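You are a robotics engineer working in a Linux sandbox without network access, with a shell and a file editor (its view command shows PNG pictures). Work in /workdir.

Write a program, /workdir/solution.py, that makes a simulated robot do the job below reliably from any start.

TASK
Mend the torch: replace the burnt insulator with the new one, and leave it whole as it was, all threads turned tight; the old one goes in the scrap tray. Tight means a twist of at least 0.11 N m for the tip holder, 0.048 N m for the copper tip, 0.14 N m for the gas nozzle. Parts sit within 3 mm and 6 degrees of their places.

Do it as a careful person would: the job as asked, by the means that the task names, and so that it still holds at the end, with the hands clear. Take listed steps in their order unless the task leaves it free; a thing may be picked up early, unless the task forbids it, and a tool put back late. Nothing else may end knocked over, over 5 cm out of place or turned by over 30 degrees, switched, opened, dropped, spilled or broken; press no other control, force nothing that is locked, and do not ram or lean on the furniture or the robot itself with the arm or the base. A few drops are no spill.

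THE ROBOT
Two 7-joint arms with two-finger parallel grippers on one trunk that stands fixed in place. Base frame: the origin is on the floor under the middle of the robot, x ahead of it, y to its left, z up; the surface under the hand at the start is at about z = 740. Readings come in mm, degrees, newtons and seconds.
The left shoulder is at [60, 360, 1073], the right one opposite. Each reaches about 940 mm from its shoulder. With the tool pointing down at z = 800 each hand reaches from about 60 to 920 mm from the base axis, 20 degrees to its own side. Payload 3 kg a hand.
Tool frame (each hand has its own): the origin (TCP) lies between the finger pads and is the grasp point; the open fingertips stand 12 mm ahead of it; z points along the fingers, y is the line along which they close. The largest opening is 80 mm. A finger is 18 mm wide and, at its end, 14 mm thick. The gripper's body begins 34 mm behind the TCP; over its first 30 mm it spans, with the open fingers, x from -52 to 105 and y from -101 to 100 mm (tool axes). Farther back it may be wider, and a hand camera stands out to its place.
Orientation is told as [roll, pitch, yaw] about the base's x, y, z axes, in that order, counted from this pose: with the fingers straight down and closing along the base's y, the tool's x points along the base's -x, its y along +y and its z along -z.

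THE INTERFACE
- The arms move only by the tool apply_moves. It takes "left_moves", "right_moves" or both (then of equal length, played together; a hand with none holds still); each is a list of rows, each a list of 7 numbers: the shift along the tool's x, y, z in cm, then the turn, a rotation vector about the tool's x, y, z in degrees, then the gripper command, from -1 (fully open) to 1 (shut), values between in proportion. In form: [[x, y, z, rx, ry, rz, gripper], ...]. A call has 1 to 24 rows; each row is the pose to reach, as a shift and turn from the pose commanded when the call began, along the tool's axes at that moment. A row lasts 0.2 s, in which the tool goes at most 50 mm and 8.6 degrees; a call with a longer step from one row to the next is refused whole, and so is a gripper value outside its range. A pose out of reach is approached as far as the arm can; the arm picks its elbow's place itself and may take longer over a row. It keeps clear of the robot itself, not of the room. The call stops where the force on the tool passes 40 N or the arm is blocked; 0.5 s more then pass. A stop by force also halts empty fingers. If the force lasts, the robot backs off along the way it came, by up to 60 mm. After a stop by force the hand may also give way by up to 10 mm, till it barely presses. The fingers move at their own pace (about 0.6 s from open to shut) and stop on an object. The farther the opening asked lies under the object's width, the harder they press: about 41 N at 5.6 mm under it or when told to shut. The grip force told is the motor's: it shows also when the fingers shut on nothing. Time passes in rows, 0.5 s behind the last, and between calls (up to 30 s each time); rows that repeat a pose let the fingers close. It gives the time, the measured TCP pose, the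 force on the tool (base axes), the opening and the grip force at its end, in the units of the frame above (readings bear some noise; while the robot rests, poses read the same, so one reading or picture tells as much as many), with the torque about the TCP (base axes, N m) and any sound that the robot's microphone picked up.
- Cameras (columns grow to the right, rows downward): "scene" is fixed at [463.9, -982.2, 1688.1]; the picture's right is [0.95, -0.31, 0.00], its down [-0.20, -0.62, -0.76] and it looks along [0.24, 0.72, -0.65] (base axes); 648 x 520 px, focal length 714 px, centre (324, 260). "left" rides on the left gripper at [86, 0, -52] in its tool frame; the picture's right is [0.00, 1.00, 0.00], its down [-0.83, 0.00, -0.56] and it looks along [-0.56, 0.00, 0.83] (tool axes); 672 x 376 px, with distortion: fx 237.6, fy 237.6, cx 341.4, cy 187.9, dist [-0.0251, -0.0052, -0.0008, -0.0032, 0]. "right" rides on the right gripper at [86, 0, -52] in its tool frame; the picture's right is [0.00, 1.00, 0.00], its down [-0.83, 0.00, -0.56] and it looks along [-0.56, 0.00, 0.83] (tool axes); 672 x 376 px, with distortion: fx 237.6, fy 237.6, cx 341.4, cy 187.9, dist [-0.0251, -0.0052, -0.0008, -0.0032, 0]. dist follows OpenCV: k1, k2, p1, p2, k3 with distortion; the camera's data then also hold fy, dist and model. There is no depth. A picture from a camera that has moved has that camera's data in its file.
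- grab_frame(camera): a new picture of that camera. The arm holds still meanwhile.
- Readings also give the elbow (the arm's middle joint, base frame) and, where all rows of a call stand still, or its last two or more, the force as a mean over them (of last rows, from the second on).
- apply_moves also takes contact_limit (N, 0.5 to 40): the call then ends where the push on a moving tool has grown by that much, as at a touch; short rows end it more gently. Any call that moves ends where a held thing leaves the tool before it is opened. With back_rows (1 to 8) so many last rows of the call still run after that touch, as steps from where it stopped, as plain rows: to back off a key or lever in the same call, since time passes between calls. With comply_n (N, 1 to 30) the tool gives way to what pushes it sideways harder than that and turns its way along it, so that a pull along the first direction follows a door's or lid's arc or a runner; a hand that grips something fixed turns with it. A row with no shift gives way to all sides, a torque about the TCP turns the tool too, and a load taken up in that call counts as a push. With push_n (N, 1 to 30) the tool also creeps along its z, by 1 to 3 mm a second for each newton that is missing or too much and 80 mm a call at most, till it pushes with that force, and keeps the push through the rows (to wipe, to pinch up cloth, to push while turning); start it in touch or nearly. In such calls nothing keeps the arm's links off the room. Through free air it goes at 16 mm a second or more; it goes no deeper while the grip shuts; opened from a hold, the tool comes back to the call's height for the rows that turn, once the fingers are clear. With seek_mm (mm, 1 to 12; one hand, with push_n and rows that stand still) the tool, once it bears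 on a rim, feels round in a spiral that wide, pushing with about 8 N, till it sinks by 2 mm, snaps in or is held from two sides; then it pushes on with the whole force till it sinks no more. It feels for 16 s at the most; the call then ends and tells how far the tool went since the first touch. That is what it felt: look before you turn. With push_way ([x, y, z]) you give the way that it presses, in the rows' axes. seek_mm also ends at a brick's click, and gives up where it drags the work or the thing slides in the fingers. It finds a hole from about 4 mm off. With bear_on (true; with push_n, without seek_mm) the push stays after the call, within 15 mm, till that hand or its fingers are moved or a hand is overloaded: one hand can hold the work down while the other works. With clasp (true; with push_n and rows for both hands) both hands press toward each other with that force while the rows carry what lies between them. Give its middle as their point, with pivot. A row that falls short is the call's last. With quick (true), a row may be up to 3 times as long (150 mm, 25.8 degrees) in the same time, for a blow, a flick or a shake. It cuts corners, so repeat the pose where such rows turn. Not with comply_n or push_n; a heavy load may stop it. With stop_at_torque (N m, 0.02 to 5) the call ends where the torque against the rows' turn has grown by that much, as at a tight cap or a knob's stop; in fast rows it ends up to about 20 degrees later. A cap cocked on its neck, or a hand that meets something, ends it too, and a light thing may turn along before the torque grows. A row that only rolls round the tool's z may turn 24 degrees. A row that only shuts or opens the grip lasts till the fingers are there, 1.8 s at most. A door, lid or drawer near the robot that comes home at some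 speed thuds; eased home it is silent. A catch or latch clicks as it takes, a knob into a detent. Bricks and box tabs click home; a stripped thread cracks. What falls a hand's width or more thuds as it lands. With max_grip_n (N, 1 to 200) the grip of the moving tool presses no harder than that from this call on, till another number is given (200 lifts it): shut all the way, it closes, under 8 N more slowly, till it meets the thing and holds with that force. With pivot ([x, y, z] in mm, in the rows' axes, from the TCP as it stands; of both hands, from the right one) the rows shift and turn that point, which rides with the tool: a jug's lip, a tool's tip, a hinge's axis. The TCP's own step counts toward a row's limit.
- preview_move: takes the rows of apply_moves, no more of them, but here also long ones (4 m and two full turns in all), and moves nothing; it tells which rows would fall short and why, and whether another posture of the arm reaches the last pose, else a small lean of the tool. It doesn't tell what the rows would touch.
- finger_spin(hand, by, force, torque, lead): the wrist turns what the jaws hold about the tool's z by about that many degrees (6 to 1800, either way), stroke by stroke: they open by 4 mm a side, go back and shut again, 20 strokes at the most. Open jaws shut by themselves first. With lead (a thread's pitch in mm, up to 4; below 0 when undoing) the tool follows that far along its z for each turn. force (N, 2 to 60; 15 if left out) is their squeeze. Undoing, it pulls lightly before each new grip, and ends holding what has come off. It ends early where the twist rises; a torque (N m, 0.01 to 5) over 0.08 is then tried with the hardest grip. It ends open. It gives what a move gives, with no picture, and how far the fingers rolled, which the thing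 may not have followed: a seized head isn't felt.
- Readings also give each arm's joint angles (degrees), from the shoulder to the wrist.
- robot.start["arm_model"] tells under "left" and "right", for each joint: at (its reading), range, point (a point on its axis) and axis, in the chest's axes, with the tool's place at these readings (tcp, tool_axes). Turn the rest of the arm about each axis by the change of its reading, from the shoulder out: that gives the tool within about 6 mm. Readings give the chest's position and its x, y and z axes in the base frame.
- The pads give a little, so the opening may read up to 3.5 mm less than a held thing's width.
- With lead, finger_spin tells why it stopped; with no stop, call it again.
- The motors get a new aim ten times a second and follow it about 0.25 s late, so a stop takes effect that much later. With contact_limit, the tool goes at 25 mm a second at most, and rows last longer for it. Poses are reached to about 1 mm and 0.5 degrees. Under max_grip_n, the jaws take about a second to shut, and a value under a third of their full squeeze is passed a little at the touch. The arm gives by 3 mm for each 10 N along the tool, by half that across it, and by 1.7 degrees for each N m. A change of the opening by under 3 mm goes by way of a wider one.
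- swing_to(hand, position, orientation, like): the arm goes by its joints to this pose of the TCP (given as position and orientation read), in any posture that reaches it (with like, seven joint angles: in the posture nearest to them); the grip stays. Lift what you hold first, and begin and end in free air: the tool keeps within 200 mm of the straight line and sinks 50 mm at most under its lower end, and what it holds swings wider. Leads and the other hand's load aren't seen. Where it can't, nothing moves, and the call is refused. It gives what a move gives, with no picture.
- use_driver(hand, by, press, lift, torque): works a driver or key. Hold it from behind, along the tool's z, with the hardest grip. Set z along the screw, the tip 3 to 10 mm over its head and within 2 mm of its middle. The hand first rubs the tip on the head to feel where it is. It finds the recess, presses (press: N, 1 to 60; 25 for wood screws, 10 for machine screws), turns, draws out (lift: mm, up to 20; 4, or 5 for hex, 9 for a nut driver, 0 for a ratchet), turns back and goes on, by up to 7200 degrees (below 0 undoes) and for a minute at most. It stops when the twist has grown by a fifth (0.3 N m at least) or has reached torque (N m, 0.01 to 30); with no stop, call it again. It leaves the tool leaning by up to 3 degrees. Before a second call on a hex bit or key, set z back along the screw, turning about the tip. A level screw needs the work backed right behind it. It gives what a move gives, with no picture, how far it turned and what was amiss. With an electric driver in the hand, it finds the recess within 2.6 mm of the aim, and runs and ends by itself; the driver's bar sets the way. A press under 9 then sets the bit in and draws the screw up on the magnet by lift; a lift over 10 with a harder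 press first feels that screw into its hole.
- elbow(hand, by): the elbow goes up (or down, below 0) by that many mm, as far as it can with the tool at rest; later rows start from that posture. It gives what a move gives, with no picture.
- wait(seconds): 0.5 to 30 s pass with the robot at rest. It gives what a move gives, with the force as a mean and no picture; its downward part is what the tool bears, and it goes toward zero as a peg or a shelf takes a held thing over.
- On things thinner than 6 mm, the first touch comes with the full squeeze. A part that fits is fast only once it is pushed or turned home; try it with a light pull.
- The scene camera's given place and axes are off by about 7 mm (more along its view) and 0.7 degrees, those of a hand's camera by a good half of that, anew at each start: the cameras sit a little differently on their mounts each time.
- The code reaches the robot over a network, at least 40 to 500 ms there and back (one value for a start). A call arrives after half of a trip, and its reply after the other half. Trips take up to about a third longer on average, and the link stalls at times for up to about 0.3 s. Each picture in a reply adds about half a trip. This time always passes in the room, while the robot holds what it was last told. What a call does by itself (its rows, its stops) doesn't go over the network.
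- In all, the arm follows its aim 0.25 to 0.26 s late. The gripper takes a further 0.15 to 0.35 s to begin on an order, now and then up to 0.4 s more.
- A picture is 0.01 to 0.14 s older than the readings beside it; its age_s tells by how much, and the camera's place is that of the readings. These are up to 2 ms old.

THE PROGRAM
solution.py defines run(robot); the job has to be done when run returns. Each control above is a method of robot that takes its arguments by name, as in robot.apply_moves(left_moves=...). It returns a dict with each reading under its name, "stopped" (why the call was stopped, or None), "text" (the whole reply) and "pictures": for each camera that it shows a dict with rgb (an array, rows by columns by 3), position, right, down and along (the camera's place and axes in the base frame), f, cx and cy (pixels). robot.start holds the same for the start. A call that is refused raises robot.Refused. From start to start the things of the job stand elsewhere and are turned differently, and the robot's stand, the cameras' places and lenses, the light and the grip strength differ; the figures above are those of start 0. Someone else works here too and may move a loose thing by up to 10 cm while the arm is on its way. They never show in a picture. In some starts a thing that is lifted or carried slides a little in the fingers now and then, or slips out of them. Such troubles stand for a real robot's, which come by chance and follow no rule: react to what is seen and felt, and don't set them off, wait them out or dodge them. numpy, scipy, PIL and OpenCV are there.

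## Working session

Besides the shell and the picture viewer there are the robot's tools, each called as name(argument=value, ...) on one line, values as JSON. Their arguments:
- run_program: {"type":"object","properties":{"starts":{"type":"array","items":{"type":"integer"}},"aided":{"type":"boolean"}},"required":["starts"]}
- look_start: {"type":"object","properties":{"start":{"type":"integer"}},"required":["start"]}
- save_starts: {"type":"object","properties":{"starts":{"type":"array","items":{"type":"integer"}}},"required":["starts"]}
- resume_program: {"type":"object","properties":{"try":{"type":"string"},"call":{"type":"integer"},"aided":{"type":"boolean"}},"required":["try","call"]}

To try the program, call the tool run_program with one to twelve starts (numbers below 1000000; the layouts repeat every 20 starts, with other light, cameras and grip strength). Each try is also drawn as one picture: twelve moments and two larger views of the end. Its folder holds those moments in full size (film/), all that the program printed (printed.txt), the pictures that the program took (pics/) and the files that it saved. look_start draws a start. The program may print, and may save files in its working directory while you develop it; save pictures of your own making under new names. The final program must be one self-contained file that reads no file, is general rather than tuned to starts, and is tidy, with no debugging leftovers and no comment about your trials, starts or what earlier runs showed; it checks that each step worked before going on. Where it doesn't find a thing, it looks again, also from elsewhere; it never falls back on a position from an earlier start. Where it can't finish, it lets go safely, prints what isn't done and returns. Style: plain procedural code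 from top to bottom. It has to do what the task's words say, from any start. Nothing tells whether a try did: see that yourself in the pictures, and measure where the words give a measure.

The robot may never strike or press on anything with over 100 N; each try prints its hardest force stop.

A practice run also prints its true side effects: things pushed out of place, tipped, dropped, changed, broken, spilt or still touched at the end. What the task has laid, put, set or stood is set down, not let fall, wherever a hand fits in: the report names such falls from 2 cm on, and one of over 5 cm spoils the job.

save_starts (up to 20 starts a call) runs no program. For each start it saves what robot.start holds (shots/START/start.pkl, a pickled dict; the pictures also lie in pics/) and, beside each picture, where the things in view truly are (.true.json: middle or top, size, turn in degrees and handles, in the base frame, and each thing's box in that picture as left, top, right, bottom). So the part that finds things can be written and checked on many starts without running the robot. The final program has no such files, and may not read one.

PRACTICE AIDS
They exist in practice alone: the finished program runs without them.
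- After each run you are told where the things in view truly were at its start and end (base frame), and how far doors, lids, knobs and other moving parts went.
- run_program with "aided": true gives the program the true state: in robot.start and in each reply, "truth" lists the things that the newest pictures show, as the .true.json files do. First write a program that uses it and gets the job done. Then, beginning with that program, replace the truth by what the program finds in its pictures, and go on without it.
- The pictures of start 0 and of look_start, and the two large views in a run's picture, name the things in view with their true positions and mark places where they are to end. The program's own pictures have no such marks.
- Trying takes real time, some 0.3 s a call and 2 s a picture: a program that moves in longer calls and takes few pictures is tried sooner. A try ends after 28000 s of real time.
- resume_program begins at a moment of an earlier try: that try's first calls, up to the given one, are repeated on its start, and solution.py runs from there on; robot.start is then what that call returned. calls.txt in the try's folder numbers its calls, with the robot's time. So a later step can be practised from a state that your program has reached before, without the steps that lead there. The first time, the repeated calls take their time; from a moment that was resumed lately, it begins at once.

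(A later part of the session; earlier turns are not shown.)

```bash
cd /workdir/src; cat c_room.py d_vision.py
```

```text
# ---------------------------------------------------------------- reach and room

def yaw_choices(hand, place, step=10):
    """The yaws that the last joint allows at this place."""
    return facing(hand, place) - SIDE[hand] * np.arange(-100, 191, step)


def can_turn(hand, place, yaw):
    return abs(yaw - np.mean(yaw_choices(hand, place))) < 150


def spare_reach(hand, place, yaw, pitch):
    along = tool_axes(yaw, pitch)[:, 2]
    span = place - 207 * along - shoulder(hand)
    axial = span @ along
    across = np.linalg.norm(span - axial * along)
    return min(719 - np.hypot(across - 88, axial), apart(place, shoulder(hand)) - 250, SIDE[hand] * place[1] + 230)


def box_points(low, high, spacing):
    """Points on the faces of a box."""
    ticks = [np.linspace(a, b, max(2, int(np.ceil((b - a) / spacing)) + 1)) for a, b in zip(low, high)]
    grid = np.stack(np.meshgrid(*ticks), -1).reshape(-1, 3)
    return grid[(np.isclose(grid, low) | np.isclose(grid, high)).any(1)]


HAND_BODY = np.vstack([box_points((-26, -101, -70), (26, 101, -34), 9), box_points((-32, -101, -150), (32, 101, -70), 30),
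                       box_points((-52, -17, -80), (-30, 17, -45), 12), box_points((70, -13, -82), (105, 13, -40), 12),
                       box_points((-45, -45, -280), (45, 45, -110), 45), box_points((30, -4, -110), (80, 4, -80), 12)])


def finger_points(gap):
    one = np.vstack([box_points((-9, gap / 2, -8), (9, gap / 2 + 14, 12), 7),
                     box_points((-11, gap / 2, -34), (11, gap / 2 + 26, -10), 9)])
    return np.vstack([one, one * [1, -1, 1]])


def part_points(name, foot, axis, around=12):
    """Points on the rims of a part."""
    first = unit(np.cross(axis, (0, 1, 0) if abs(axis[1]) < 0.9 else (1, 0, 0)))
    angles = np.linspace(0, 2 * np.pi, around, endpoint=False)[:, None]
    circle = np.cos(angles) * first + np.sin(angles) * np.cross(axis, first)
    return np.vstack([foot + height * axis + radius * circle for height, radius in PARTS[name]['outline']])


def load_points(load):
    """Points on a held part, where it was gripped and where it may have slid to."""
    held = part_points(**load)
    return np.vstack([held, held + (0, 0, slack_of(load['name']))])


def block(origin, yaw, low, high, lean=0.0, margin=0.0):
    """An obstacle: all within the margin of a box between two corners, in a frame at the origin."""
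    axes = Rotation.from_euler('ZY', [yaw, lean], degrees=True).as_matrix()
    low, high = np.array(low, float), np.array(high, float)
    return origin + axes @ (low + high) / 2, axes, (high - low) / 2, margin


def rod(foot, axis, length, radius):
    lean = np.degrees(np.arccos(np.clip(axis[2], -1, 1)))
    end = min(radius, length) / 2
    return block(foot, bearing(axis), (0, 0, end), (0, 0, length - end), lean, radius)


def stack_top():
    return max([STUD_TOP] + [TABLE + PARTS[name]['seat'] + length_of(name) for name in STACK])


def obstacles(skip=()):
    blocks = []
    if 'axis' in WORLD:
        axis, yaw = WORLD['axis'], WORLD['mount']
        blocks += [block(axis, yaw, (30, -41, 0), (151, 41, 12)), block(axis, yaw, (60, -26, 0), (121, 26, 46)),
                   rod(axis + 22 * UP, heading(yaw), 213, 12), block(axis, yaw, (154, -18, 0), (201, 18, 43))]
        if 'stack' not in skip:
            blocks += [rod(axis, UP, PARTS['nozzle']['seat'], 13), rod(axis, UP, INSULATOR['seat'], 11),
                       rod(axis, UP, STUD_TOP - TABLE, 5)]
            blocks += [rod(axis + PARTS[name]['seat'] * UP, UP, length_of(name), radius_of(name)) for name in STACK]
    if WORLD.get('tray'):
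        (middle, yaw), (x, y), rim = WORLD['tray'], TRAY_HALF, TRAY_RIM - TABLE
        blocks += [block(middle, yaw, low, high) for low, high in (
            ((-x, -y, 0), (x, 4 - y, rim)), ((-x, y - 4, 0), (x, y, rim)),
            ((-x, -y, 0), (4 - x, y, rim)), ((x - 4, -y, 0), (x, y, rim)))]
    if WORLD.get('card'):
        (foot, yaw), half = WORLD['card'], CARD_WIDTH / 2 + 10
        lean = np.degrees(np.arctan2(CARD_DEPTH / 2, CARD_HEIGHT))
        blocks += [block(foot, yaw, (0, -half, 0), (100, half, np.hypot(CARD_DEPTH / 2, CARD_HEIGHT)), lean),
                   block(foot, yaw, (CARD_DEPTH / 2, -half, 0), (CARD_DEPTH, half, CARD_HEIGHT))]
    return blocks + [rod(*LOOSE[name], length_of(name), radius_of(name)) for name in LOOSE if name not in skip]


def room(points, blocks):
    """How far each of the points is from the nearest obstacle."""
    gaps = np.full(len(points), 300.0)
    for middle, axes, half, margin in blocks:
        outside = np.maximum(np.abs((points - middle) @ axes) - half, 0)
        gaps = np.minimum(gaps, np.linalg.norm(outside, axis=1) - margin)
    return gaps


def clearance(place, yaw, pitch, outer, blocks):
    """The room round the hand in a pose; outer are its fingers and its load, which may come down to the table."""
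    points = place + np.vstack([HAND_BODY, outer]) @ tool_axes(yaw, pitch).T
    return min(room(points, blocks).min(), points[:len(HAND_BODY), 2].min() - TABLE)


def best_pose(hand, poses, gap, blocks, wish=25.0):
    """Of the poses (place, yaw, pitch, cost), the one in reach with the most room: (worth, place, yaw, pitch)."""
    fingers, best = finger_points(gap), None
    for place, yaw, pitch, cost in sorted(poses, key=lambda pose: pose[3]):
        if best and wish - cost <= best[0]:
            break
        if spare_reach(hand, place, yaw, pitch) < 5:
            continue
        free = clearance(place, yaw, pitch, fingers, blocks)
        worth = min(free, wish) - cost - 3 * max(0.0, 10 - free)
        if free > 3 and (best is None or worth > best[0]):
            best = (worth, place, yaw, pitch)
    return best


def travel(hand, place, yaw, pitch=0.0, gap=None):
    """Go up as far as the things on the way need, across, and down to the pose."""
    if has_strayed(hand):
        note('STRAYED', reading(hand, 'position') - ARMS[hand]['place'], reading(hand, 'orientation'), commanded(hand)[1:3])
        adopt_measured_pose(hand)
    arm, now = ARMS[hand], commanded(hand)
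    gap = arm['gap'] if gap is None else gap
    outer = finger_points(PARTS[arm['load']['name']]['width'] if arm['load'] else max(gap, arm['gap']))
    if arm['load']:
        outer = np.vstack([outer, load_points(arm['load'])])
    blocks, options = obstacles(), []
    for z in min(now[0][2], place[2]) + np.arange(0, 400, 15):
        first, last = (at_height(end, max(z, end[2])) for end in (now[0], place))
        way = straight((first, *now[1:]), (last, yaw, pitch, gap), 15)
        if options and min(spare_reach(hand, *pose[:3]) for pose in way) < 0:
            break
        options.append((min(clearance(*pose[:3], outer, blocks) for pose in way), first, last))
        if options[-1][0] >= 18:
            break
    free, first, last = max(options, key=lambda option: option[0])
    if free < 4:
        raise Trouble('there is no free way for the %s hand' % hand)
    step = 25.0 if arm['load'] else 40.0
    stop = move(hand, first, step=step) if first[2] > now[0][2] + 3 else None
    stop = stop or move(hand, last, yaw, pitch, gap, step=step)
    if last[2] > place[2]:
        stop = stop or move(hand, place, step=step)
    if stop and np.linalg.norm(reading(hand, 'position') - place) > 10:
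        raise Trouble('the %s hand did not get through: %s' % (hand, stop))


def rest(hand):
    """Take the hand up and out of the other one's way."""
    travel(hand, np.array([400.0, 480.0 * SIDE[hand], 1100.0]), 0.0, gap=60.0)


def free_spot(hands, near):
    """A place on the table, in easy reach of the hands, with room to pick a part up there again."""
    spots = WORLD['table']
    easy = np.ones(len(spots), bool)
    for hand in hands:
        distance = np.linalg.norm((spots - shoulder(hand))[:, :2], axis=1)
        easy &= (distance > 380) & (distance < 720) & (SIDE[hand] * spots[:, 1] > -130)
    if not easy.any():
        raise Trouble('there is no free spot on the table')
    spots = spots[easy]
    blocks = obstacles()
    free = np.minimum(room(spots + 10 * UP, blocks), room(spots + 60 * UP, blocks) - 35)
    worth = np.minimum(free, 105) - 0.15 * np.linalg.norm((spots - near)[:, :2], axis=1)
    return spots[np.argmax(worth)]


# ---------------------------------------------------------------- pictures

# log(red / green) and log(blue / green), counted from the table's own, and their spread
TINTS = {'table': (0.0, 0.0, 0.08), 'plain': (0.28, -0.07, 0.08), 'pink': (0.5, -0.08, 0.08),
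         'copper': (0.65, -0.45, 0.14), 'brass': (0.42, -0.75, 0.15), 'red': (1.1, -0.18, 0.2),
         'blue': (-0.28, 0.29, 0.1)}


def ramp(value, none, full):
    return np.clip((value - none) / (full - none), 0, 1)


def make_view(picture, camera):
    """A picture with its camera and, for each tint, how well each pixel fits it."""
    rgb = cv2.GaussianBlur(picture['rgb'].astype(np.float32), (0, 0), 0.7)
    red, blue = np.log((rgb[..., 0] + 4) / (rgb[..., 1] + 4)), np.log((rgb[..., 2] + 4) / (rgb[..., 1] + 4))
    light = rgb.mean(2)
    teal = (red < -0.12) & (red > -0.48) & (np.abs(blue - 0.04) < 0.16)
    table = [np.median(plane[teal]) for plane in (red, blue, light)] if teal.sum() > 500 else (-0.28, 0.04, 90.0)
    red, blue, light = red - table[0], blue - table[1], light / table[2]
    odds = {name: np.exp(-((red - r) ** 2 + (blue - b) ** 2) / (2 * spread ** 2)) for name, (r, b, spread) in TINTS.items()}
    total = sum(odds.values()) + 1e-9
    tints = {name: value / total for name, value in odds.items()}
    tints['white'] = tints['plain'] * ramp(light, 0.25, 0.4)
    tints['black'] = ((tints['plain'] + tints['pink']) * ramp(light, 0.75, 0.55)
                      + (tints['copper'] + tints['red']) * ramp(light, 0.35, 0.25) * ramp(red, 1.0, 0.8))
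    return dict(camera=camera, rgb=rgb, tints={name: image.astype(np.float32) for name, image in tints.items()},
                at=np.array(picture['position'], float),
                axes=np.array([picture['right'], picture['down'], picture['along']], float),
                focal=np.array([picture['f'], picture.get('fy', picture['f'])]),
                centre=np.array([picture['cx'], picture['cy']]), dist=picture.get('dist', np.zeros(5)))


def corrected(view, fix):
    """The view with its camera shifted and turned in its own axes, and then shifted over the table."""
    return dict(view, at=view['at'] + fix[:3] @ view['axes'] + (*fix[6:], 0),
                axes=Rotation.from_rotvec(fix[3:6], degrees=True).as_matrix() @ view['axes'])


def take_picture(hand):
    return make_view(LINK['robot'].grab_frame(camera=hand)['pictures'][hand], hand)


def look(hand):
    """A corrected picture from the hand, in which its own fingers and their load have no tint."""
    view, arm = corrected(take_picture(hand), ARMS[hand]['fix']), ARMS[hand]
    masks = np.split(finger_points(float(reading(hand, 'opening'))), 2)
    for points in masks + ([load_points(arm['load'])] if arm['load'] else []):
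        pixels = project(view, reading(hand, 'position') + points @ arm['axes'].T)
        for image in view['tints'].values():
            cv2.fillConvexPoly(image, cv2.convexHull(pixels.astype(np.int32)), 0.0)
    return view


def project(view, points):
    """The pixels of points; those behind or far beside the camera land outside the picture."""
    local = (points - view['at']) @ view['axes'].T
    depth = np.maximum(local[..., 2], 0.45 * np.hypot(local[..., 0], local[..., 1]) + 1e-6)
    x, y = local[..., 0] / depth, local[..., 1] / depth
    k1, k2, p1, p2, k3 = view['dist']
    square = x * x + y * y
    scale = 1 + square * (k1 + square * (k2 + square * k3))
    bent = np.stack([x * scale + 2 * p1 * x * y + p2 * (square + 2 * x * x),
                     y * scale + p1 * (square + 2 * y * y) + 2 * p2 * x * y], -1)
    return bent * view['focal'] + view['centre']


def sample(image, pixels):
    """The image between its pixels, and 0 outside it."""
    return map_coordinates(image, [pixels[..., 1], pixels[..., 0]], order=1)


def tint_image(view, tints):
    return np.minimum(1, sum(view['tints'][name] for name in tints))


def tint_at(view, tints, points):
    return sample(tint_image(view, tints), project(view, points))


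def grid(middle, reach, step):
    ticks = np.arange(-reach, reach + step / 2, step)
    x, y = np.meshgrid(ticks, ticks)
    return middle + np.stack([x.ravel(), y.ravel(), np.zeros(x.size)], 1)


def outline(name, eye, feet, axis, step=6.0):
    """Points on a part's outline as the eye sees it, and their outward normals; a set for each of the feet."""
    profile = PARTS[name]['outline']
    toward = eye - np.reshape(feet, (-1, 3))
    high = (toward @ axis)[:, None]
    front = toward - high * axis
    far = np.linalg.norm(front, axis=1, keepdims=True) + 1e-6
    front = (front / far)[:, None]

    def circle(angles):
        return np.cos(angles)[..., None] * front + np.sin(angles)[..., None] * np.cross(axis, front)

    points, normals = [], []
    for (low, wide), (top, narrow) in zip(profile, profile[1:]):
        count = int(round((top - low) / step))
        if count:
            slope = (narrow - wide) / (top - low)
            heights = low + (top - low) * (np.arange(count) + 0.5) / count
            radii = wide + slope * (heights - low)
            angles = np.arccos(np.clip((radii + slope * (high - heights)) / far, -1, 1))
            for radial in (circle(angles), circle(-angles)):
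                points.append(heights[:, None] * axis + radii[:, None] * radial)
                normals.append(radial - slope * axis)
    for (height, radius), outward in ((profile[0], -1), (profile[-1], 1)):
        arc = np.radians(np.linspace(-66, 66, max(3, int(4 * radius / step))))
        radial = circle(arc + np.pi * (outward * (high - height) > 0))
        rim = height * axis + radius * radial
        across = np.cross(np.cross(axis, radial), toward[:, None] - rim)
        points.append(rim)
        normals.append(across * np.sign((across * (radial + outward * axis)).sum(-1, keepdims=True)))
    normals = np.concatenate(normals, 1)
    return (eye - toward)[:, None] + np.concatenate(points, 1), normals / np.linalg.norm(normals, axis=2, keepdims=True)


def contrast(view, tints, points, normals, band):
    """For each outline, from -1 to 1: do the tints fill it and end there?"""
    pixels = project(view, points)
    across = project(view, points + band * normals) - pixels
    across *= np.maximum(1, 1.5 / (np.linalg.norm(across, axis=-1, keepdims=True) + 1e-6))
    image = tint_image(view, tints)
    return (sample(image, pixels - across) - sample(image, pixels + across)).mean(1)


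def match(view, name, feet, axis):
    return contrast(view, PARTS[name]['tints'], *outline(name, view['at'], feet, axis), 2.0)


def match_on_torch(view, feet, band):
    """The same for the nozzle alone, whose dark mouth is lost against the torch."""
    return contrast(view, ['copper'], *outline('nozzle', view['at'], feet, UP), band)
< truncated lines 312-315 >
...s outline: (pixels, normals, weights)."""
    points, normals = (rows[0] for rows in outline(name, view['at'], foot, axis, 2.0))
    pixels = project(view, points)
    normals = project(view, points + 0.1 * normals) - pixels
    normals /= np.linalg.norm(normals, axis=1, keepdims=True)
    offsets = np.arange(-reach - 0.75, reach + 0.76, 0.25)
    probes = pixels[:, None] + offsets[:, None] * normals[:, None]
    colours = np.stack([sample(view['rgb'][..., k], probes) for k in range(3)], -1)
    change = np.linalg.norm(colours[:, 6:] - colours[:, :-6], axis=2)
    offsets = offsets[3:-3]
    peak = np.zeros(change.shape, bool)
    peak[:, 1:-1] = (change[:, 1:-1] >= change[:, 2:]) & (change[:, 1:-1] >= change[:, :-2])
    merit = peak * np.sqrt(change) * np.exp(-0.5 * (offsets / reach) ** 2)
    best, rows = merit.argmax(1), np.arange(len(pixels))
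    inside = ((pixels > reach + 2) & (pixels < np.array(view['rgb'].shape[1::-1]) - reach - 3)).all(1)
    weights = inside * peak[rows, best] * ramp(change[rows, best], 3, 11)
    return pixels + offsets[best, None] * normals, normals, weights


def fit_edges(name, scenes, guess, stiffness, reaches=(4, 2.5, 2), start=None):
    """Fit numbers so that a part's outline lies on the edges; scenes(numbers) lists (view, foot, axis).

    Gives the numbers and the share of the outline that lies on edges.
    """
    numbers = np.array(guess if start is None else start, float)
    for reach in reaches:
        edges = [find_edges(view, name, foot, axis, reach) for view, foot, axis in scenes(numbers)]
        pixels, normals, weights = (np.concatenate(rows) for rows in zip(*edges))

        def misses(trial):
            drawn = [project(view, outline(name, view['at'], foot, axis, 2.0)[0][0]) for view, foot, axis in scenes(trial)]
            return ((np.concatenate(drawn) - pixels) * normals).sum(1)

        def costs(trial):
            return np.concatenate([weights * reach / 3 * np.arctan(misses(trial) * 3 / reach), (trial - guess) * stiffness])

        numbers = least_squares(costs, numbers, max_nfev=12).x
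    return numbers, np.mean((weights > 0.2) & (np.abs(misses(numbers)) < 0.9))


def fit_camera(views):
    """The correction that puts the nozzle on the torch's axis in all these views, and how well it does so."""
    foot = WORLD['axis'] + PARTS['nozzle']['seat'] * UP
    middle = length_of('nozzle') / 2 * UP
    ticks = np.arange(-25, 26, 1.0)
    seen = []
    for view in views:
        feet = (foot + ticks[:, None, None] * view['axes'][0] + ticks[:, None] * view['axes'][1]).reshape(-1, 3)
        seen.append(project(view, feet[np.argmax(match_on_torch(view, feet, 2.0))] + middle))
    stiffness = np.array([0.2] * 3 + [2.0] * 3 + [0.1] * 2)
    rough = least_squares(lambda fix: np.concatenate(
        [project(corrected(view, fix), foot + middle) - pixel for view, pixel in zip(views, seen)]
        + [fix * stiffness * 2]), np.zeros(8), loss='soft_l1', f_scale=2.0).x
    return fit_edges('nozzle', lambda fix: [(corrected(view, fix), foot, UP) for view in views],
                     np.zeros(8), stiffness, (6, 4, 2.5, 2), rough)


# ---------------------------------------------------------------- finding things

def table_grid(step):
    x, y = np.meshgrid(np.arange(250.0, 1100.0, step), np.arange(-550.0, 550.0, step), indexing='ij')
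    return np.stack([x, y, np.full(x.shape, TABLE)], -1)


def tinted(view, tints, points, pixels=4):
    """Which of the points are seen within a few pixels of these tints."""
    return sample(cv2.dilate(tint_image(view, tints), np.ones((2 * pixels + 1,) * 2)), project(view, points)) > 0.5


def best_two(scores):
    """The mean of the two views that score best: in the others the thing may be hidden."""
    return np.sort(scores, axis=0)[-2:].mean(0)


def find_torch(views):
    """The foot of the torch's axis, where the nozzle stands in two views, and the bearing of its mount."""
    lift = PARTS['nozzle']['seat'] * UP
    spots = table_grid(3).reshape(-1, 3)
    spots = spots[sum(tinted(view, ['copper'], spots + lift + 40 * UP, 2) for view in views) >= 2]
    scores = best_two([match_on_torch(view, spots + lift, 8.0) for view in views])
    if not len(spots) or scores.max() < 0.45:
        return None
    axis = spots[np.argmax(scores)]
    return axis, find_mount(views, axis)


def find_mount(views, axis):
    """The bearing in which the blue plate lies from the torch's axis."""
    plate, yaws = box_points((34, -39, 8), (147, 39, 8), 6), np.arange(-180, 180)
    places = axis + np.einsum('kij,nj->kni', Rotation.from_euler('z', yaws, degrees=True).as_matrix(), plate)
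    return yaws[np.argmax(sum(tint_at(view, ['blue'], places).mean(1) for view in views))]


def tray_outline(eye, middles, yaw):
    """Like a part's outline: the foot of the walls that face the eye, and the rim of the others."""
    points, normals = [], []
    for quarter in range(4):
        outward, along = heading(yaw + 90 * quarter), heading(yaw + 90 * quarter + 90)
        depth, half = TRAY_HALF[quarter % 2], TRAY_HALF[1 - quarter % 2]
        wall = middles + depth * outward
        wall += np.where(((eye - wall) @ outward > 0)[:, None], -4 * outward, (TRAY_RIM - TABLE) * UP)
        points += [wall + offset * along for offset in np.linspace(10 - half, half - 10, 8)]
        normals += [outward] * 8
    return np.stack(points, 1), np.array(normals)


def find_tray(views):
    """The middle and the yaw of the red tray, or None."""
    spots = table_grid(5)
    red = best_two([tint_at(view, ['red'], spots + 15 * UP) for view in views])
    middle, yaw = spots.reshape(-1, 3)[np.argmax(cv2.GaussianBlur(red, (0, 0), 8))], 0.0
    for reach, step, turns, band in ((32, 4, range(0, 180, 6), 7.0), (5, 1, range(-5, 6), 2.5)):
        middles = grid(middle, reach, step)
        scores = best_two([[contrast(view, ['red', 'pink'], *tray_outline(view['at'], middles, yaw + turn), band)
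                            for turn in turns] for view in views])
        turn, index = np.unravel_index(np.argmax(scores), scores.shape)
        middle, yaw = middles[index], yaw + turns[turn]
    note('tray score', scores.max())
    return (middle, yaw) if scores.max() > 0.5 else None


def find_card(views):
    """The leaflet's front foot and yaw: a white edge of its width, with bare table before it and at both ends."""
    step, best = 6, (0.0, None, None)
    ahead, aside = np.meshgrid(np.arange(450.0, 1250.0, 4), np.arange(-900.0, 900.0, step), indexing='ij')
    end = int((CARD_WIDTH / 2 + 40) / step)
    for yaw in np.arange(-45, 46, 1.5):
        feet = TABLE * UP + ahead[..., None] * heading(yaw) + aside[..., None] * heading(yaw + 90)
        edge = bare = 0.0
        for view in views:
            pixels = project(view, feet)
            table, white = sample(view['tints']['table'], pixels), sample(view['tints']['white'], pixels)
            edge = np.maximum(edge, sum(np.roll(table, rows, 0) * np.roll(white, -rows, 0) for rows in (1, 3)) / 2)
            bare = np.maximum(bare, np.roll(table, -4, 0))
        bare = 0.3 + 0.7 * cv2.blur(bare, (9, 1))
        scores = (cv2.blur(edge, (int(CARD_WIDTH / step), 1)) * np.roll(bare, end, 1) * np.roll(bare, -end, 1))[:-4]
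        if scores.max() > best[0]:
            best = (scores.max(), feet.reshape(-1, 3)[np.argmax(scores)], yaw)
    note('card score', best[0])
    return best[1:] if best[0] > 0.4 else None


def find_table(views):
    """The spots with bare table all round them, and the outline of the table's top."""
    spots = table_grid(10)
    bare = (np.max([tint_at(view, ['table'], spots) for view in views], axis=0) > 0.6).astype(np.uint8)
    inner = spots[cv2.erode(bare, np.ones((11, 11)), borderValue=0) > 0]
    return inner, ConvexHull(inner[:, :2]).equations


def on_table(points):
    return (points[:, :2] @ WORLD['edges'][:, :2].T + WORLD['edges'][:, 2]).max(1) < 45


def resting_foot(name, middle, axis):
    """The foot of a part that rests on the table with this axis and with its middle over this place."""
    foot = middle - length_of(name) / 2 * axis
    return foot * (1, 1, 0) + (TABLE - part_points(name, np.zeros(3), axis)[:, 2].min()) * UP


def lying_axis(name, yaw):
    return unit(heading(yaw) - np.radians(PARTS[name]['sag']) * UP)


def likely_middles(views, name, near, reach, height):
    """The free places within reach of a place on the table where the part's tint is seen at this height."""
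    middles = grid(at_height(near, TABLE + height), reach, 2.0)
    middles = middles[np.any([tinted(view, PARTS[name]['tints'][:1], middles) for view in views], axis=0)]
    middles = middles[room(middles + (8 - height) * UP, obstacles(skip=[name])) > radius_of(name) - 5]
    return middles[on_table(middles)]


def best_match(views, name, middles, axis):
    """Of these places, the one where a part with this axis is seen best: (score, middle, the views that show it)."""
    if not len(middles):
        return 0.0, None, []
    scores = np.array([match(view, name, resting_foot(name, middles, axis), axis) for view in views])
    best = np.argmax(best_two(scores))
    return best_two(scores)[best], middles[best], [view for view, score in zip(views, scores[:, best]) if score > 0.5]


def find_part(views, name, near, reach):
    """A part that stands or lies within reach of a place on the table: (how sure that is, its foot and its axis)."""
    score, middle, clear = best_match(views, name, likely_middles(views, name, near, reach, length_of(name) / 2), UP)
    note('find', name, middle, round(score, 2))
    yaw = None
    if score < 0.88:
        middles = likely_middles(views, name, near, reach, radius_of(name))
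        for trial in range(0, 360, min(10, int(250 / length_of(name)))):
            lying = best_match(views, name, middles, lying_axis(name, trial))
            if lying[0] > score + 0.05 * (yaw is None):
                (score, middle, clear), yaw = lying, trial
        note('  lying?', middle, yaw, round(score, 2))
    if score < 0.6:
        return score, None

    def posed(change):
        axis = UP if yaw is None else lying_axis(name, yaw + change[2])
        return resting_foot(name, middle + (*change[:2], 0), axis), axis

    change, _ = fit_edges(name, lambda change: [(view, *posed(change)) for view in clear], np.zeros(3),
                          np.array([0.3, 0.3, 0.1]))
    return score, posed(change)


def is_bare(view, spot):
    """Whether nothing but table is seen round the spot, past the fingers and their load."""
    return tint_at(view, TINTS.keys() - {'table'}, grid(spot, 18, 3)).mean() < 0.1


# ---------------------------------------------------------------- looking about

def overview():
    """Look over the table with both hands until the torch and the leaflet are found."""
    views = []
    for x, y, z, yaw, pitch in ((430, 220, 1100, 0, -20), (400, 340, 1170, -25, -25), (560, 380, 1150, -60, -15)):
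        for hand in HANDS:
            move(hand, np.array([x, y * SIDE[hand], z], float), yaw * SIDE[hand], pitch, 80.0)
        views += [take_picture(hand) for hand in HANDS]
        torch, WORLD['card'] = find_torch(views), find_card(views)
        note('overview', torch, WORLD['card'])
        if torch and WORLD['card']:
            break
    if not torch:
        raise Trouble('the torch is not to be seen')
    WORLD['axis'], WORLD['mount'] = torch
    return views


def calibrate(hand):
    """Look at the nozzle from four sides and correct the hand's camera by it; gives the pictures."""
    axis, views = WORLD['axis'], []
    ahead = facing(hand, axis)
    for lift in (0, 20):
        for turn, height, back in ((-90, 185, 25), (-30, 215, 0), (30, 180, 50), (90, 185, 25)):
            yaw = ahead + turn
            place = axis + (height + lift) * UP - back * heading(yaw)
            pose = best_pose(hand, [(place - short * heading(ahead), yaw, 0.0, 0.05 * short)
                                    for short in range(0, 200, 15)], 80.0, obstacles(), wish=18)
            if pose:
                travel(hand, *pose[1:], gap=80.0)
                views.append(take_picture(hand))
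        ARMS[hand]['fix'], share = fit_camera(views)
        note('calibrate', hand, ARMS[hand]['fix'].round(2).tolist(), share)
        if share > 0.7:
            return views
    raise Trouble('the nozzle is not seen well enough')


def shift_axis(shift):
    """Move the torch's axis, and with it all that the cameras tell."""
    WORLD['axis'] = WORLD['axis'] + (*shift[:2], 0)
    for hand in HANDS:
        ARMS[hand]['fix'][6:] += shift[:2]


def look_round(hand, near):
    """Pictures of a place from several sides, each taken only when it is asked for."""
    ahead = facing(hand, near)
    for turn, back, height in ((0, 90, 230), (70, 40, 230), (-70, 40, 230), (0, 200, 340), (-40, 130, 300), (40, 130, 300)):
        yaw = ahead + turn
        place = at_height(near, TABLE + height) - back * heading(yaw)
        pose = best_pose(hand, [(place - short * heading(ahead), yaw, 0.0, 0.05 * short) for short in range(0, 400, 20)],
                         80.0, obstacles())
        if pose:
            travel(hand, *pose[1:], gap=None if ARMS[hand]['load'] else 80.0)
            yield look(hand)


def sight(hand, name, views=None):
    """Find a loose part where it is expected, in doubt also from elsewhere, and note where it is."""
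    near = LOOSE[name][0] if name in LOOSE else WORLD['axis']
    score, found = find_part(views or [look(hand)], name, near, 130 if name in LOOSE else 450)
    elsewhere = look_round(hand, near)
    while score < 0.76 and (view := next(elsewhere, None)):
        score, found = max((score, found), find_part([view], name, near, 450), key=lambda finding: finding[0])
    if not found:
        raise Trouble('the %s is not to be seen' % name)
    LOOSE[name] = found


def sight_tray(hand, views=None):
    found = find_tray(views or [look(hand)])
    elsewhere = look_round(hand, WORLD['tray'][0] if 'tray' in WORLD else WORLD['axis'])
    while not found and (view := next(elsewhere, None)):
        found = find_tray([view])
    if not found:
        raise Trouble('the scrap tray is not to be seen')
    note('tray', found)
    WORLD['tray'] = found


def survey():
    """Find all the things of the job, and choose the hand that is to work on the torch."""
    views = overview()
    hand = WORLD['worker'] = 'left' if WORLD['axis'][1] > 25 else 'right'
    rest(hand)
    views += calibrate(other(hand))
    rest(other(hand))
    views += calibrate(hand)
    shift_axis(-ARMS[hand]['fix'][6:])
    views = [corrected(view, ARMS[view['camera']]['fix']) for view in views]
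    WORLD['mount'] = find_mount(views, WORLD['axis'])
    WORLD['card'] = find_card(views) or WORLD['card']
    WORLD['table'], WORLD['edges'] = find_table(views)
    sight_tray(hand, views)
    sight(hand, 'new insulator', views)
    note('survey', WORLD['axis'], WORLD['mount'], WORLD['card'], LOOSE)
```

```bash
cd /workdir/src; cat e_handle.py
```

```text
# ---------------------------------------------------------------- picking up and setting down

def holds(hand, name):
    return abs(float(reading(hand, 'opening')) - PARTS[name]['width']) < 3.0


def take_load(hand, name, foot, axis):
    axes = ARMS[hand]['axes']
    ARMS[hand]['load'] = dict(name=name, foot=axes.T @ (foot - reading(hand, 'position')), axis=axes.T @ axis)


def tips_below(pitch):
    """How far the fingertips reach below the TCP."""
    return FINGER_TIP * np.cos(np.radians(pitch)) + 9 * abs(np.sin(np.radians(pitch)))


def grasp_pose(hand, name, foot, axis):
    """The best pose in which the hand can close on a part on the table.

    A lying part is best taken with the hand leaning toward its top: leaning back then stands it up.
    """
    if axis[2] > 0.5:
        point = foot + PARTS[name]['grip'] * UP
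        ways = [(yaw, pitch, 0.5 * abs(pitch) + 8 * bool(pitch) + 0.03 * abs(yaw - facing(hand, point)))
                for yaw in yaw_choices(hand, point) for pitch in (0, 6, -6, 12, -12, 18, -18, 24, 30, 36, 42)]
    else:
        point = foot + PARTS[name]['lying_grip'] * axis
        ahead, back = (wrist_yaw(hand, point, bearing(axis) + turn) for turn in (0, 180))
        ways = [(ahead, 50, 0), (ahead, 45, 3)]
        ways += [(yaw, pitch, 40 + 0.3 * abs(pitch)) for yaw in (ahead, back) for pitch in (0, 12, -12, 24, 36)]
        ways = [way for way in ways if can_turn(hand, point, way[0])]
    poses = [(at_height(point, max(point[2], TABLE + tips_below(pitch) + 2.5)), yaw, pitch, cost)
             for yaw, pitch, cost in ways]
    return best_pose(hand, poses, PARTS[name]['width'] + 14, obstacles(skip=[name]))


def top_of(name):
    return part_points(name, *LOOSE[name])[:, 2].max()


def look_from_side(hand, place, yaw):
    """A picture across the direction of this yaw, if the hand can take one there: one alone tells distance badly."""
    yaws = [wrist_yaw(hand, place, yaw + turn) for turn in (90, -90, 60, -60)]
    pose = best_pose(hand, [(place + lift * UP, aside, 0.0, 0.1 * lift + 2 * k) for k, aside in enumerate(yaws)
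                            for lift in (0, 30, 60, 90) if can_turn(hand, place, aside)], 60.0, obstacles())
    if pose is None:
        return []
    travel(hand, *pose[1:], gap=60.0)
    return [look(hand)]


def pick_up(hand, name):
    """Take a part from the table; False where this hand cannot get at it."""
    width = PARTS[name]['width']
    for _ in range(7):
        foot, axis = LOOSE[name]
        pose = grasp_pose(hand, name, foot, axis)
        if pose is None:
            return False
        _, place, yaw, pitch = pose
        views = look_from_side(hand, at_height(place, top_of(name) + 45), yaw)
        travel(hand, at_height(place, top_of(name) + 45), yaw, pitch, gap=width + 30)
        sight(hand, name, views + [look(hand)])
        shift = LOOSE[name][0] - foot
        if np.linalg.norm(shift) > 4 or LOOSE[name][1] @ axis < 0.995:
            note('MOVED', name, shift)
            continue
        place = place + shift
        over = at_height(place, top_of(name) + 32)
        travel(hand, over, yaw, pitch, gap=width + 14)
        settle(hand, over, 2.0)
        if not move(hand, place, step=4, contact_limit=5):
            settle(hand, place, 1.2)
            set_gap(hand, 0, max_grip_n=CARRY_GRIP)
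            if holds(hand, name):
                take_load(hand, name, *LOOSE.pop(name))
                move(hand, place + (slack_of(name) + 15) * UP, step=10)
                look(hand)  # dev
                return True
            set_gap(hand, width + 14)
        note('MISSED', name)
        move(hand, over)
    raise Trouble('the %s could not be picked up' % name)


def let_go(hand):
    """Open the fingers a little and lift them clear of the part."""
    arm = ARMS[hand]
    name = arm['load']['name']
    top = (arm['place'] + part_points(**arm['load']) @ arm['axes'].T)[:, 2].max()
    set_gap(hand, PARTS[name]['width'] + 12)
    arm['load'] = None
    move(hand, at_height(arm['place'], top + 40), step=15)


def pose_over(load, spot, yaw, pitch):
    """Where the TCP is when the held part comes to rest with its foot over the spot."""
    axes = tool_axes(yaw, pitch)
    below = max(-(part_points(**load) @ axes.T)[:, 2].min(), tips_below(pitch))
    return at_height(spot - axes @ load['foot'], spot[2] + below)


def standing_pose(hand, spots):
    """The best pose that stands the held part on one of the spots (place, cost)."""
    load = ARMS[hand]['load']
    part = PARTS[load['name']]
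    upright = -np.degrees(np.arctan2(-load['axis'][0], -load['axis'][2]))
    leans = [lean for lean in (0, 4, -4, 8, -8, 11, 14, -14, 21, -21, 28)
             if abs(lean) <= part['rights'] and abs(upright + lean) < 52]
    poses = [(pose_over(load, spot, yaw, upright + lean), yaw, upright + lean,
              cost + 0.6 * abs(lean) + 0.03 * abs(yaw - facing(hand, spot)))
             for spot, cost in spots for lean in leans for yaw in yaw_choices(hand, spot, 15)]
    return best_pose(hand, poses, part['width'] + 12, obstacles())


def lying_pose(hand, spot):
    """The pose that lays the held part down again, turned so that it can then be picked up best."""
    load, pitch, poses = ARMS[hand]['load'], ARMS[hand]['pitch'], []
    for yaw in yaw_choices(hand, spot, 20):
        axis = lying_axis(load['name'], bearing(tool_axes(yaw, pitch) @ load['axis']))
        grasp = grasp_pose(hand, load['name'], spot + radius_of(load['name']) * UP, axis)
        if grasp:
            poses.append((pose_over(load, spot, yaw, pitch), yaw, pitch, 25 - grasp[0]))
    return best_pose(hand, poses, PARTS[load['name']]['width'] + 12, obstacles())


def hover(hand, place, yaw, pitch, extra=0.0):
    """Carry the part over the place, high enough even if it has slid in the fingers."""
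    travel(hand, place + (slack_of(ARMS[hand]['load']['name']) + 15 + extra) * UP, yaw, pitch)


def set_down(hand, place):
    """From above the place, sink until the held part rests, and let it go there."""
    load = ARMS[hand]['load']
    move(hand, place + 8 * UP, step=4, contact_limit=4)
    if not lower_until_touch(hand, place[2] - 12, force=3, step=1.2):
        raise Trouble('found nothing to set the %s on' % load['name'])
    note('touch', round(reading(hand, 'position')[2] - place[2], 1))
    foot = at_height(place + ARMS[hand]['axes'] @ load['foot'], TABLE)
    let_go(hand)
    LOOSE[load['name']] = (foot, UP)


def park(hand, hands=None):
    """Put the held part on a free spot of the table, standing if the hand can turn it so; no spot is tried twice."""
    name = ARMS[hand]['load']['name']
    for _ in range(5):
        spot = free_spot(hands or [hand], WORLD['axis'])
        WORLD['table'] = WORLD['table'][np.linalg.norm(WORLD['table'] - spot, axis=1) > 35]
        pose = standing_pose(hand, [(spot, 0)]) or lying_pose(hand, spot)
        if pose:
            hover(hand, *pose[1:], extra=20)
            if is_bare(look(hand), spot):
                set_down(hand, pose[1])
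                sight(hand, name)
                return
        note('SPOT REFUSED', spot, pose)
    raise Trouble('there is no room to put the %s down' % name)


def hand_over(hand):
    """Put the held part where both hands reach, and make way for the other hand."""
    park(hand, HANDS)
    rest(hand)


def fetch(hand, name):
    """Get a part from the table into the hand, held along the fingers."""
    for _ in range(6):
        if not pick_up(hand, name):
            rest(hand)
            if not pick_up(other(hand), name):
                raise Trouble('the %s is out of reach' % name)
            hand_over(other(hand))
        elif ARMS[hand]['load']['axis'][2] > -0.999:
            park(hand)
        else:
            return
    raise Trouble('the %s could not be stood up' % name)


def in_tray(place):
    middle, yaw = WORLD['tray']
    return (np.abs(np.array([heading(yaw), heading(yaw + 90)]) @ (place - middle)) < TRAY_HALF - 6).all()


def put_in_tray(hand):
    """Set the held part down in the tray; False where this hand cannot get there."""
    for _ in range(6):
        middle, yaw = WORLD['tray']
        pose = standing_pose(hand, [(at_height(middle + x * heading(yaw) + y * heading(yaw + 90), TRAY_FLOOR),
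                                     0.15 * np.hypot(x, y)) for x in (0, -16, 16, -32, 32) for y in (0, -18, 18)])
        if pose is None:
            return False
        hover(hand, *pose[1:], extra=65)
        sight_tray(hand)
        if apart(middle, WORLD['tray'][0]) < 5:
            name = ARMS[hand]['load']['name']
            set_down(hand, pose[1])
            move(hand, ARMS[hand]['place'] + 40 * UP)
            view = look(hand)
            sight_tray(hand, [view])
            sight(hand, name, [view])
            return True
    raise Trouble('the tray does not keep its place')
```

```bash
cd /workdir/src; cat f_torch.py; cat z_spy.py; cat ed.py
```

```text
# ---------------------------------------------------------------- work on the torch

def on_axis(z):
    return at_height(WORLD['axis'], z)


def foot_height(name, turns):
    """The height of a part's foot on the torch when it is screwed on by so many turns."""
    part = PARTS[name]
    return TABLE + part['seat'] + part['lead'] * np.clip(part['turns'] - turns, 0, part['turns'])


def grip_place(name):
    return on_axis(foot_height(name, STACK[name]) + PARTS[name]['grip'])


def stroke_ends(hand):
    """The lowest and the highest yaw between which the hand can turn freely on the torch."""
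    place, blocks, fingers = on_axis(STUD_TOP + 18), obstacles(skip=['stack']), finger_points(40)
    ends = []
    for way in (-1, 1):
        yaw = facing(hand, place) + 30 * way
        while abs(yaw - facing(hand, place)) < 89 and clearance(place, yaw + 10 * way, 0, fingers, blocks) > 12:
            yaw += 10 * way
        ends.append(yaw)
    return ends


def reach_onto_torch(hand, name, place, yaw):
    """Come down over the torch with the fingers open for a part."""
    over = on_axis(stack_top() + 35)
    travel(hand, over, yaw, gap=PARTS[name]['width'] + 16)
    settle(hand, over, 2.0)
    if move(hand, place, step=5, contact_limit=6):
        raise Trouble('the fingers met something on the way to the ' + name)
    settle(hand, place, 1.2)


def grip(hand, name, force):
    set_gap(hand, 0, max_grip_n=force)
    if not holds(hand, name):
        raise Trouble('the %s is not between the fingers' % name)


def leave_torch(hand, name):
    set_gap(hand, PARTS[name]['width'] + 14)
    move(hand, on_axis(stack_top() + 40), step=15)


def feel_axis(hand, name):
    """Pinch the part from two sides: each time the fingers draw the TCP onto its middle."""
    ahead = facing(hand, WORLD['axis'])
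    reach_onto_torch(hand, name, grip_place(name), ahead + 45)
    for yaw in (ahead + 45, ahead - 45):
        move(hand, grip_place(name), yaw)
        grip(hand, name, HARD_GRIP)
        across = heading(yaw + 90)
        shift_axis(across * (across @ (reading(hand, 'position') - WORLD['axis'])))
        set_gap(hand, PARTS[name]['width'] + 12)
    note('axis', WORLD['axis'])
    leave_torch(hand, name)


def regrip(hand, name, yaw):
    """Open the fingers a little, turn the hand to the yaw, and shut them hard on the part again."""
    for _ in range(3):
        opened = (*commanded(hand)[:3], PARTS[name]['width'] + 9)
        ready = (grip_place(name), yaw, 0.0)
        way = [opened] * 2 + straight(opened, (*ready, opened[3]), 5) + [(*ready, 0.0)] * 2
        if not play(hand, way, max_grip_n=HARD_GRIP) and holds(hand, name):
            return
        note('REGRIP FAILED')
    raise Trouble('the %s could not be gripped' % name)


def turn(hand, name, yaw, **options):
    """Turn the gripped part along its thread until the hand has this yaw; tells whether it got there."""
    start = ARMS[hand]['yaw']
    height = foot_height(name, STACK[name] + (start - yaw) / 360) + PARTS[name]['grip']
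    stop = move(hand, on_axis(height), yaw, 0.0, **options)
    STACK[name] += (start - ARMS[hand]['yaw']) / 360
    return not stop


def comes_off(hand):
    """Pull lightly: a part that is off its thread rises with the hand."""
    place, before = ARMS[hand]['place'], reading(hand, 'position')[2]
    for lift in (5, 8, 11):
        move(hand, place + lift * UP, step=1.7)
        if reading(hand, 'ft_force')[2] < -4:
            break
        if reading(hand, 'position')[2] - before > 2.5:
            return True
    move(hand, place)
    return False


def unscrew(hand, name):
    """Turn a part off its thread, stroke by stroke, and keep hold of it."""
    low, high = stroke_ends(hand)
    reach_onto_torch(hand, name, grip_place(name), low)
    for _ in range(int(360 * (PARTS[name]['turns'] + 3) / (high - low))):
        regrip(hand, name, low)
        turn(hand, name, high)
        if STACK[name] < 0.3 and comes_off(hand):
            note(name, 'off at', STACK[name])
            return
    raise Trouble('the %s does not come off its thread' % name)


def take_off(hand, name):
    """Free the topmost part of the torch and draw it straight up."""
    if PARTS[name]['turns']:
        unscrew(hand, name)
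    else:
        reach_onto_torch(hand, name, grip_place(name), facing(hand, WORLD['axis']))
        grip(hand, name, CARRY_GRIP)
    place = ARMS[hand]['place']
    take_load(hand, name, on_axis(reading(hand, 'position')[2] - PARTS[name]['grip']), UP)
    del STACK[name]
    if move(hand, on_axis(stack_top() + length_of(name) + FINGER_TIP + 10), step=5, contact_limit=12):
        lower_until_touch(hand, place[2] - 10)
        ARMS[hand]['load'], STACK[name] = None, 0.0
        raise Trouble('the %s does not come off' % name)
    look(hand)  # dev


def take(hand, name):
    """Get a part into the hand from wherever it is."""
    if name in STACK:
        take_off(hand, name)
    else:
        fetch(hand, name)


def slide_on(hand, name, yaw):
    """Lower the held part over the torch down to its seat or its thread."""
    below = tool_axes(yaw) @ ARMS[hand]['load']['foot']
    over, home = on_axis(stack_top() + 4) - below, foot_height(name, 0) - below[2]
    hover(hand, over, yaw, 0.0)
    look(hand)  # dev
    if not move(hand, over, step=4, contact_limit=4):
        settle(hand, over)
    if not lower_until_touch(hand, home - 8):
        raise Trouble('the %s has met nothing to rest on' % name)
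    note(name, 'high by', round(reading(hand, 'position')[2] - home, 1))
    if reading(hand, 'position')[2] > home + 3:
        play(hand, [commanded(hand)] * 2, push_n=8, seek_mm=3)
        note(name, 'after seek', round(reading(hand, 'position')[2] - home, 1))
    look(hand)  # dev
    if reading(hand, 'position')[2] > home + 8:
        raise Trouble('the %s does not go down to its seat' % name)


def mean_twist(hand):
    twists = [reading(hand, 'wrist_torque')[2]]
    for _ in range(2):
        LINK['reply'] = LINK['robot'].wait(seconds=0.5)
        twists.append(reading(hand, 'wrist_torque')[2])
    return np.mean(twists)


def turn_tight(hand, twist, last_yaw, times):
    """Turn the gripped part on in small steps until it has resisted with this twist so many times, or with far more."""
    while ARMS[hand]['yaw'] > last_yaw:
        move(hand, yaw=ARMS[hand]['yaw'] - 2.5)
        felt = mean_twist(hand) if reading(hand, 'wrist_torque')[2] > 0.7 * twist else 0.0
        times -= felt > twist
        if not times or felt > 1.7 * twist:
            return True
    return False


# ---------------------------------------------------------------- the steps of the job

def strip(hand, name):
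    """Take a part off the torch and stand it on the table."""
    if name in STACK:
        take_off(hand, name)
        park(hand)


def scrap(hand, name):
    if name in STACK or not in_tray(LOOSE[name][0]):
        take(hand, name)
        if not put_in_tray(hand):
            hand_over(hand)
            if not pick_up(other(hand), name) or not put_in_tray(other(hand)):
                raise Trouble('the tray is out of reach')
            rest(other(hand))
    if not in_tray(LOOSE[name][0]):
        raise Trouble('the %s is not in the tray' % name)


def put_on(hand, name):
    """Slip a ring onto the torch."""
    take(hand, name)
    slide_on(hand, name, facing(hand, WORLD['axis']))
    let_go(hand)
    STACK[name] = 0.0
    look(hand)  # dev


def screw_on(hand, name):
    """Set a part on its thread and turn it down, stroke by stroke."""
    part = PARTS[name]
    take(hand, name)
    low, high = stroke_ends(hand)
    slide_on(hand, name, high)
    move(hand, on_axis(reading(hand, 'position')[2] - 1 - part['lead'] * (high - low) / 360), low)
    if comes_off(hand):
        raise Trouble('the thread of the %s has not taken' % name)
    ARMS[hand]['load'], STACK[name] = None, (high - low) / 360
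    for _ in range(int(360 * (part['turns'] + 3) / (high - low))):
        regrip(hand, name, high)
        resists = not turn(hand, name, low, stop_at_torque=0.1)
        if STACK[name] > part['turns'] + (-0.2 if resists else 0.4):
            note(name, 'turned', STACK[name] * 360)
            leave_torch(hand, name)
            return
    raise Trouble('the %s jams on its thread' % name)


def tighten_holder(hand, name):
    """The pads slip on the round neck, so take the hexagon, with the hand leaning back to clear the tip."""
    ahead, place = facing(hand, WORLD['axis']), on_axis(TABLE + PARTS[name]['seat'] + 16.5)
    back = -heading(ahead + 45)
    travel(hand, place + 70 * UP + 45 * back, ahead + 45, -47.0, gap=30)
    move(hand, place + 22 * (UP + back), step=10)
    settle(hand, place + 22 * (UP + back), 1.5)
    if move(hand, place, step=3, contact_limit=5):
        raise Trouble('the fingers met something on the way to the hexagon')
    settle(hand, place, 1.2)
    set_gap(hand, 0, max_grip_n=HARD_GRIP)
    tight = reading(hand, 'opening') > 14 and turn_tight(hand, 0.16, ahead - 45, 3)
    set_gap(hand, 30)
    move(hand, place + 70 * UP - 45 * heading(ARMS[hand]['yaw']), step=12)
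    if not tight:
        raise Trouble('the holder is not tight yet')


def tighten(hand, name, above, twist, times):
    """Grip a part on the torch from above, so much higher than usual, and turn it tight."""
    ahead = facing(hand, WORLD['axis'])
    reach_onto_torch(hand, name, grip_place(name) + above * UP, ahead + 30)
    grip(hand, name, HARD_GRIP)
    tight = turn_tight(hand, twist, ahead - 30, times)
    leave_torch(hand, name)
    look(hand)  # dev
    if not tight:
        raise Trouble('it is not tight yet')


def tighten_tip(hand, name):
    tighten(hand, name, 16, 0.07, 3)


def tighten_nozzle(hand, name):
    tighten(hand, name, 0, 0.22, 2)


STEPS = [('find the middle of the torch', feel_axis, 'nozzle'),
         ('take the gas nozzle off', strip, 'nozzle'),
         ('take the gas diffuser off', strip, 'diffuser'),
         ('take the tip holder off', strip, 'holder'),
         ('put the burnt insulator in the scrap tray', scrap, 'burnt insulator'),
         ('put the new insulator on', put_on, 'new insulator'),
         ('screw the tip holder on', screw_on, 'holder'),
         ('tighten the tip holder', tighten_holder, 'holder'),
         ('tighten the copper tip', tighten_tip, 'holder'),
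         ('put the gas diffuser on', put_on, 'diffuser'),
         ('screw the gas nozzle on', screw_on, 'nozzle'),
         ('tighten the gas nozzle', tighten_nozzle, 'nozzle')]


# ---------------------------------------------------------------- after trouble

def find_dropped(hand, name):
    """Find a part that has slipped: back on the torch if it was held over it, or else on the table."""
    if name in STACK or apart(LOOSE[name][0], WORLD['axis']) < 20:
        LOOSE.pop(name, None)
        STACK[name] = 0.0
        reach_onto_torch(hand, name, grip_place(name), facing(hand, WORLD['axis']))
        set_gap(hand, 0, max_grip_n=CARRY_GRIP)
        there = holds(hand, name)
        leave_torch(hand, name)
        if there:
            return
        del STACK[name]
    sight(hand, name)


def regroup():
    """Put down or let go of what is held, lift the hand clear, and find what has slipped."""
    hand = LINK['hand']
    if ARMS[hand]['load']:
        park(hand, {hand, WORLD['worker']})
    else:
        if ARMS[hand]['gap'] == 0:
            set_gap(hand, min(80.0, float(reading(hand, 'opening')) + 14))
        if ARMS[hand]['place'][2] < stack_top() + 60:
            move(hand, ARMS[hand]['place'] + 60 * UP, step=5, contact_limit=10)
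    if 'dropped' in WORLD:
        find_dropped(hand, WORLD['dropped'])
        del WORLD['dropped']
    if hand != WORLD.get('worker', hand):
        rest(hand)


def stand_clear(hand):
    """Put down what is still held, right where the hand is, and take the hand away."""
    if ARMS[hand]['load']:
        lower_until_touch(hand, TABLE)
        let_go(hand)
    rest(hand)


def persist(step, *arguments):
    """Do a step, and after trouble try it again from how things then stand; tells whether it is done."""
    for attempt in range(5):
        try:
            if attempt:
                regroup()
            step(*arguments)
            return True
        except (Trouble, LINK['robot'].Refused) as trouble:
            print('Trouble:', trouble)
    return False


def run(robot):
    LINK.update(robot=robot, reply=robot.start, hand=HANDS[0])
    STACK.update({name: PARTS[name]['turns'] for name in ('burnt insulator', 'holder', 'diffuser', 'nozzle')})
    for hand in HANDS:
        ARMS[hand] = dict(gap=80.0, load=None, fix=np.zeros(8))
        adopt_measured_pose(hand)
    to_do = list(STEPS)
    if persist(survey):
        while to_do and persist(to_do[0][1], WORLD['worker'], to_do[0][2]):
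            del to_do[0]
    WORLD.pop('dropped', None)
    if to_do:
        persist(regroup)
    persist(stand_clear, LINK['hand'])
    print('Not done: ' + '; '.join(words for words, _, _ in to_do) if to_do else 'The torch is mended.')


# ---------------------------------------------------------------- dev logging
import sys as _sys, json as _json, pickle as _pickle
_job = run
_NAMES = {'nozzle': 'gas nozzle', 'diffuser': 'gas diffuser', 'holder': 'tip holder', 'burnt insulator': 'burnt insulator', 'new insulator': 'new insulator'}
class _Spy:
    def __init__(s, robot): s.r = robot; s.start = robot.start; s.Refused = robot.Refused; s.n = 0; s.h = "right"; s.log = open('log.txt', 'w'); s.shots = []
    def __getattr__(s, name):
        def call(**kw):
            f = _sys._getframe(1); chain = []
            while f and f.f_code.co_name not in ('run', '<module>'):
                if f.f_code.co_name not in ('send', 'play', 'move', 'take_picture', 'look', 'persist'): chain.append(f.f_code.co_name)
                f = f.f_back
            where = '<'.join(chain[:3])
            r = getattr(s.r, name)(**kw); s.n += 1
            if name == 'grab_frame':
                T = r.get('truth', [])
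                s.log.write('%3d PIC %s %s | %s\n' % (s.n, kw['camera'], where, '; '.join('%s %s y%d t%s' % (t['name'].split()[0][0] + t['name'].split()[-1][:3], [int(a) for a in t['centre']], t['yaw'], t['tilt']) for t in T if t['name'] not in ('scrap', 'leaflet'))))
                c = kw['camera']
                load = ARMS.get(c, {}).get('load'); t = load and {t['name']: t for t in T}.get(_NAMES[load['name']])
                if t:
                    R = ARMS[c]['axes']; d = R.T @ (t['centre'] - reading(c, 'position')) - load['foot'] - load['axis'] * {'holder': 14, 'nozzle': 41.5, 'diffuser': 7.5}.get(load['name'], 6)
                    lean = t['tilt'] - np.degrees(np.arccos(min(1, (R @ load['axis'])[2])))
                    if np.linalg.norm(d) > 2.2 or abs(lean) > 2.5: print('SLID', load['name'], d, round(lean), 'pic', s.n)
                s.shots.append(dict(n=s.n, camera=c, where=where, truth=T, reply={k: v for k, v in LINK['reply'].items() if k not in ('pictures', 'text', 'arm_model', 'truth')}, world=_pickle.loads(_pickle.dumps((WORLD, LOOSE))), arm=_pickle.loads(_pickle.dumps(ARMS.get(c))), stack=dict(STACK), axis=WORLD.get('axis')))
                _pickle.dump(s.shots, open('shots.pkl', 'wb'))
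            elif name != 'preview_move':
                h = kw.get('hand') or ('left' if 'left_moves' in kw else 'right' if 'right_moves' in kw else s.h); s.h = h
                extra = [l[:220] for l in r['text'].split('\n') if not l.startswith(('left_', 'right_', 'chest', 'time', 'right joints', 'left joints', 'stops so far')) and l != r['stopped']]
                s.log.write('%3d %.0f %s %s %s %s F%s T%.2f op%s/%.0f %s %s\n' % (s.n, r['time'], h[0], where, r[h + '_position'], r[h + '_orientation'], r[h + '_ft_force'], r[h + '_wrist_torque'][2], r[h + '_opening'], r[h + '_finger_force'], (r['stopped'] or '').replace('stopped in ', '').replace('the force on the tool', 'F').replace('(%s hand)' % h, '')[:60], extra or ''))
            s.log.flush()
            return r
        return call
def run(robot):
    spy = _Spy(robot)
    import builtins
    globals()['print'] = lambda *a: (spy.log.write('   # ' + ' '.join(map(str, a)) + '\n'), builtins.print(*a))
    globals()['note'] = lambda *a: (spy.log.write('   # ' + ' '.join(map(str, a)) + '\n'), str(a[0]).isupper() and builtins.print(*a))
    np.set_printoptions(precision=1, suppress=True)
    _job(spy)
import re
def sub(f, a, b):
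    s = open(f).read(); assert s.count(a) == 1, (f, a, s.count(a)); open(f, 'w').write(s.replace(a, b))
def redef(f, name, new):
    s = open(f).read(); m = re.search(r'^def %s\(.*?(?=^\S|\Z)' % name, s, re.S | re.M); assert m, name
    tail = '\n\n\n' if m.end() < len(s) else '\n'
    open(f, 'w').write(s[:m.start()] + (new.strip('\n') + tail if new.strip() else '') + s[m.end():])
```

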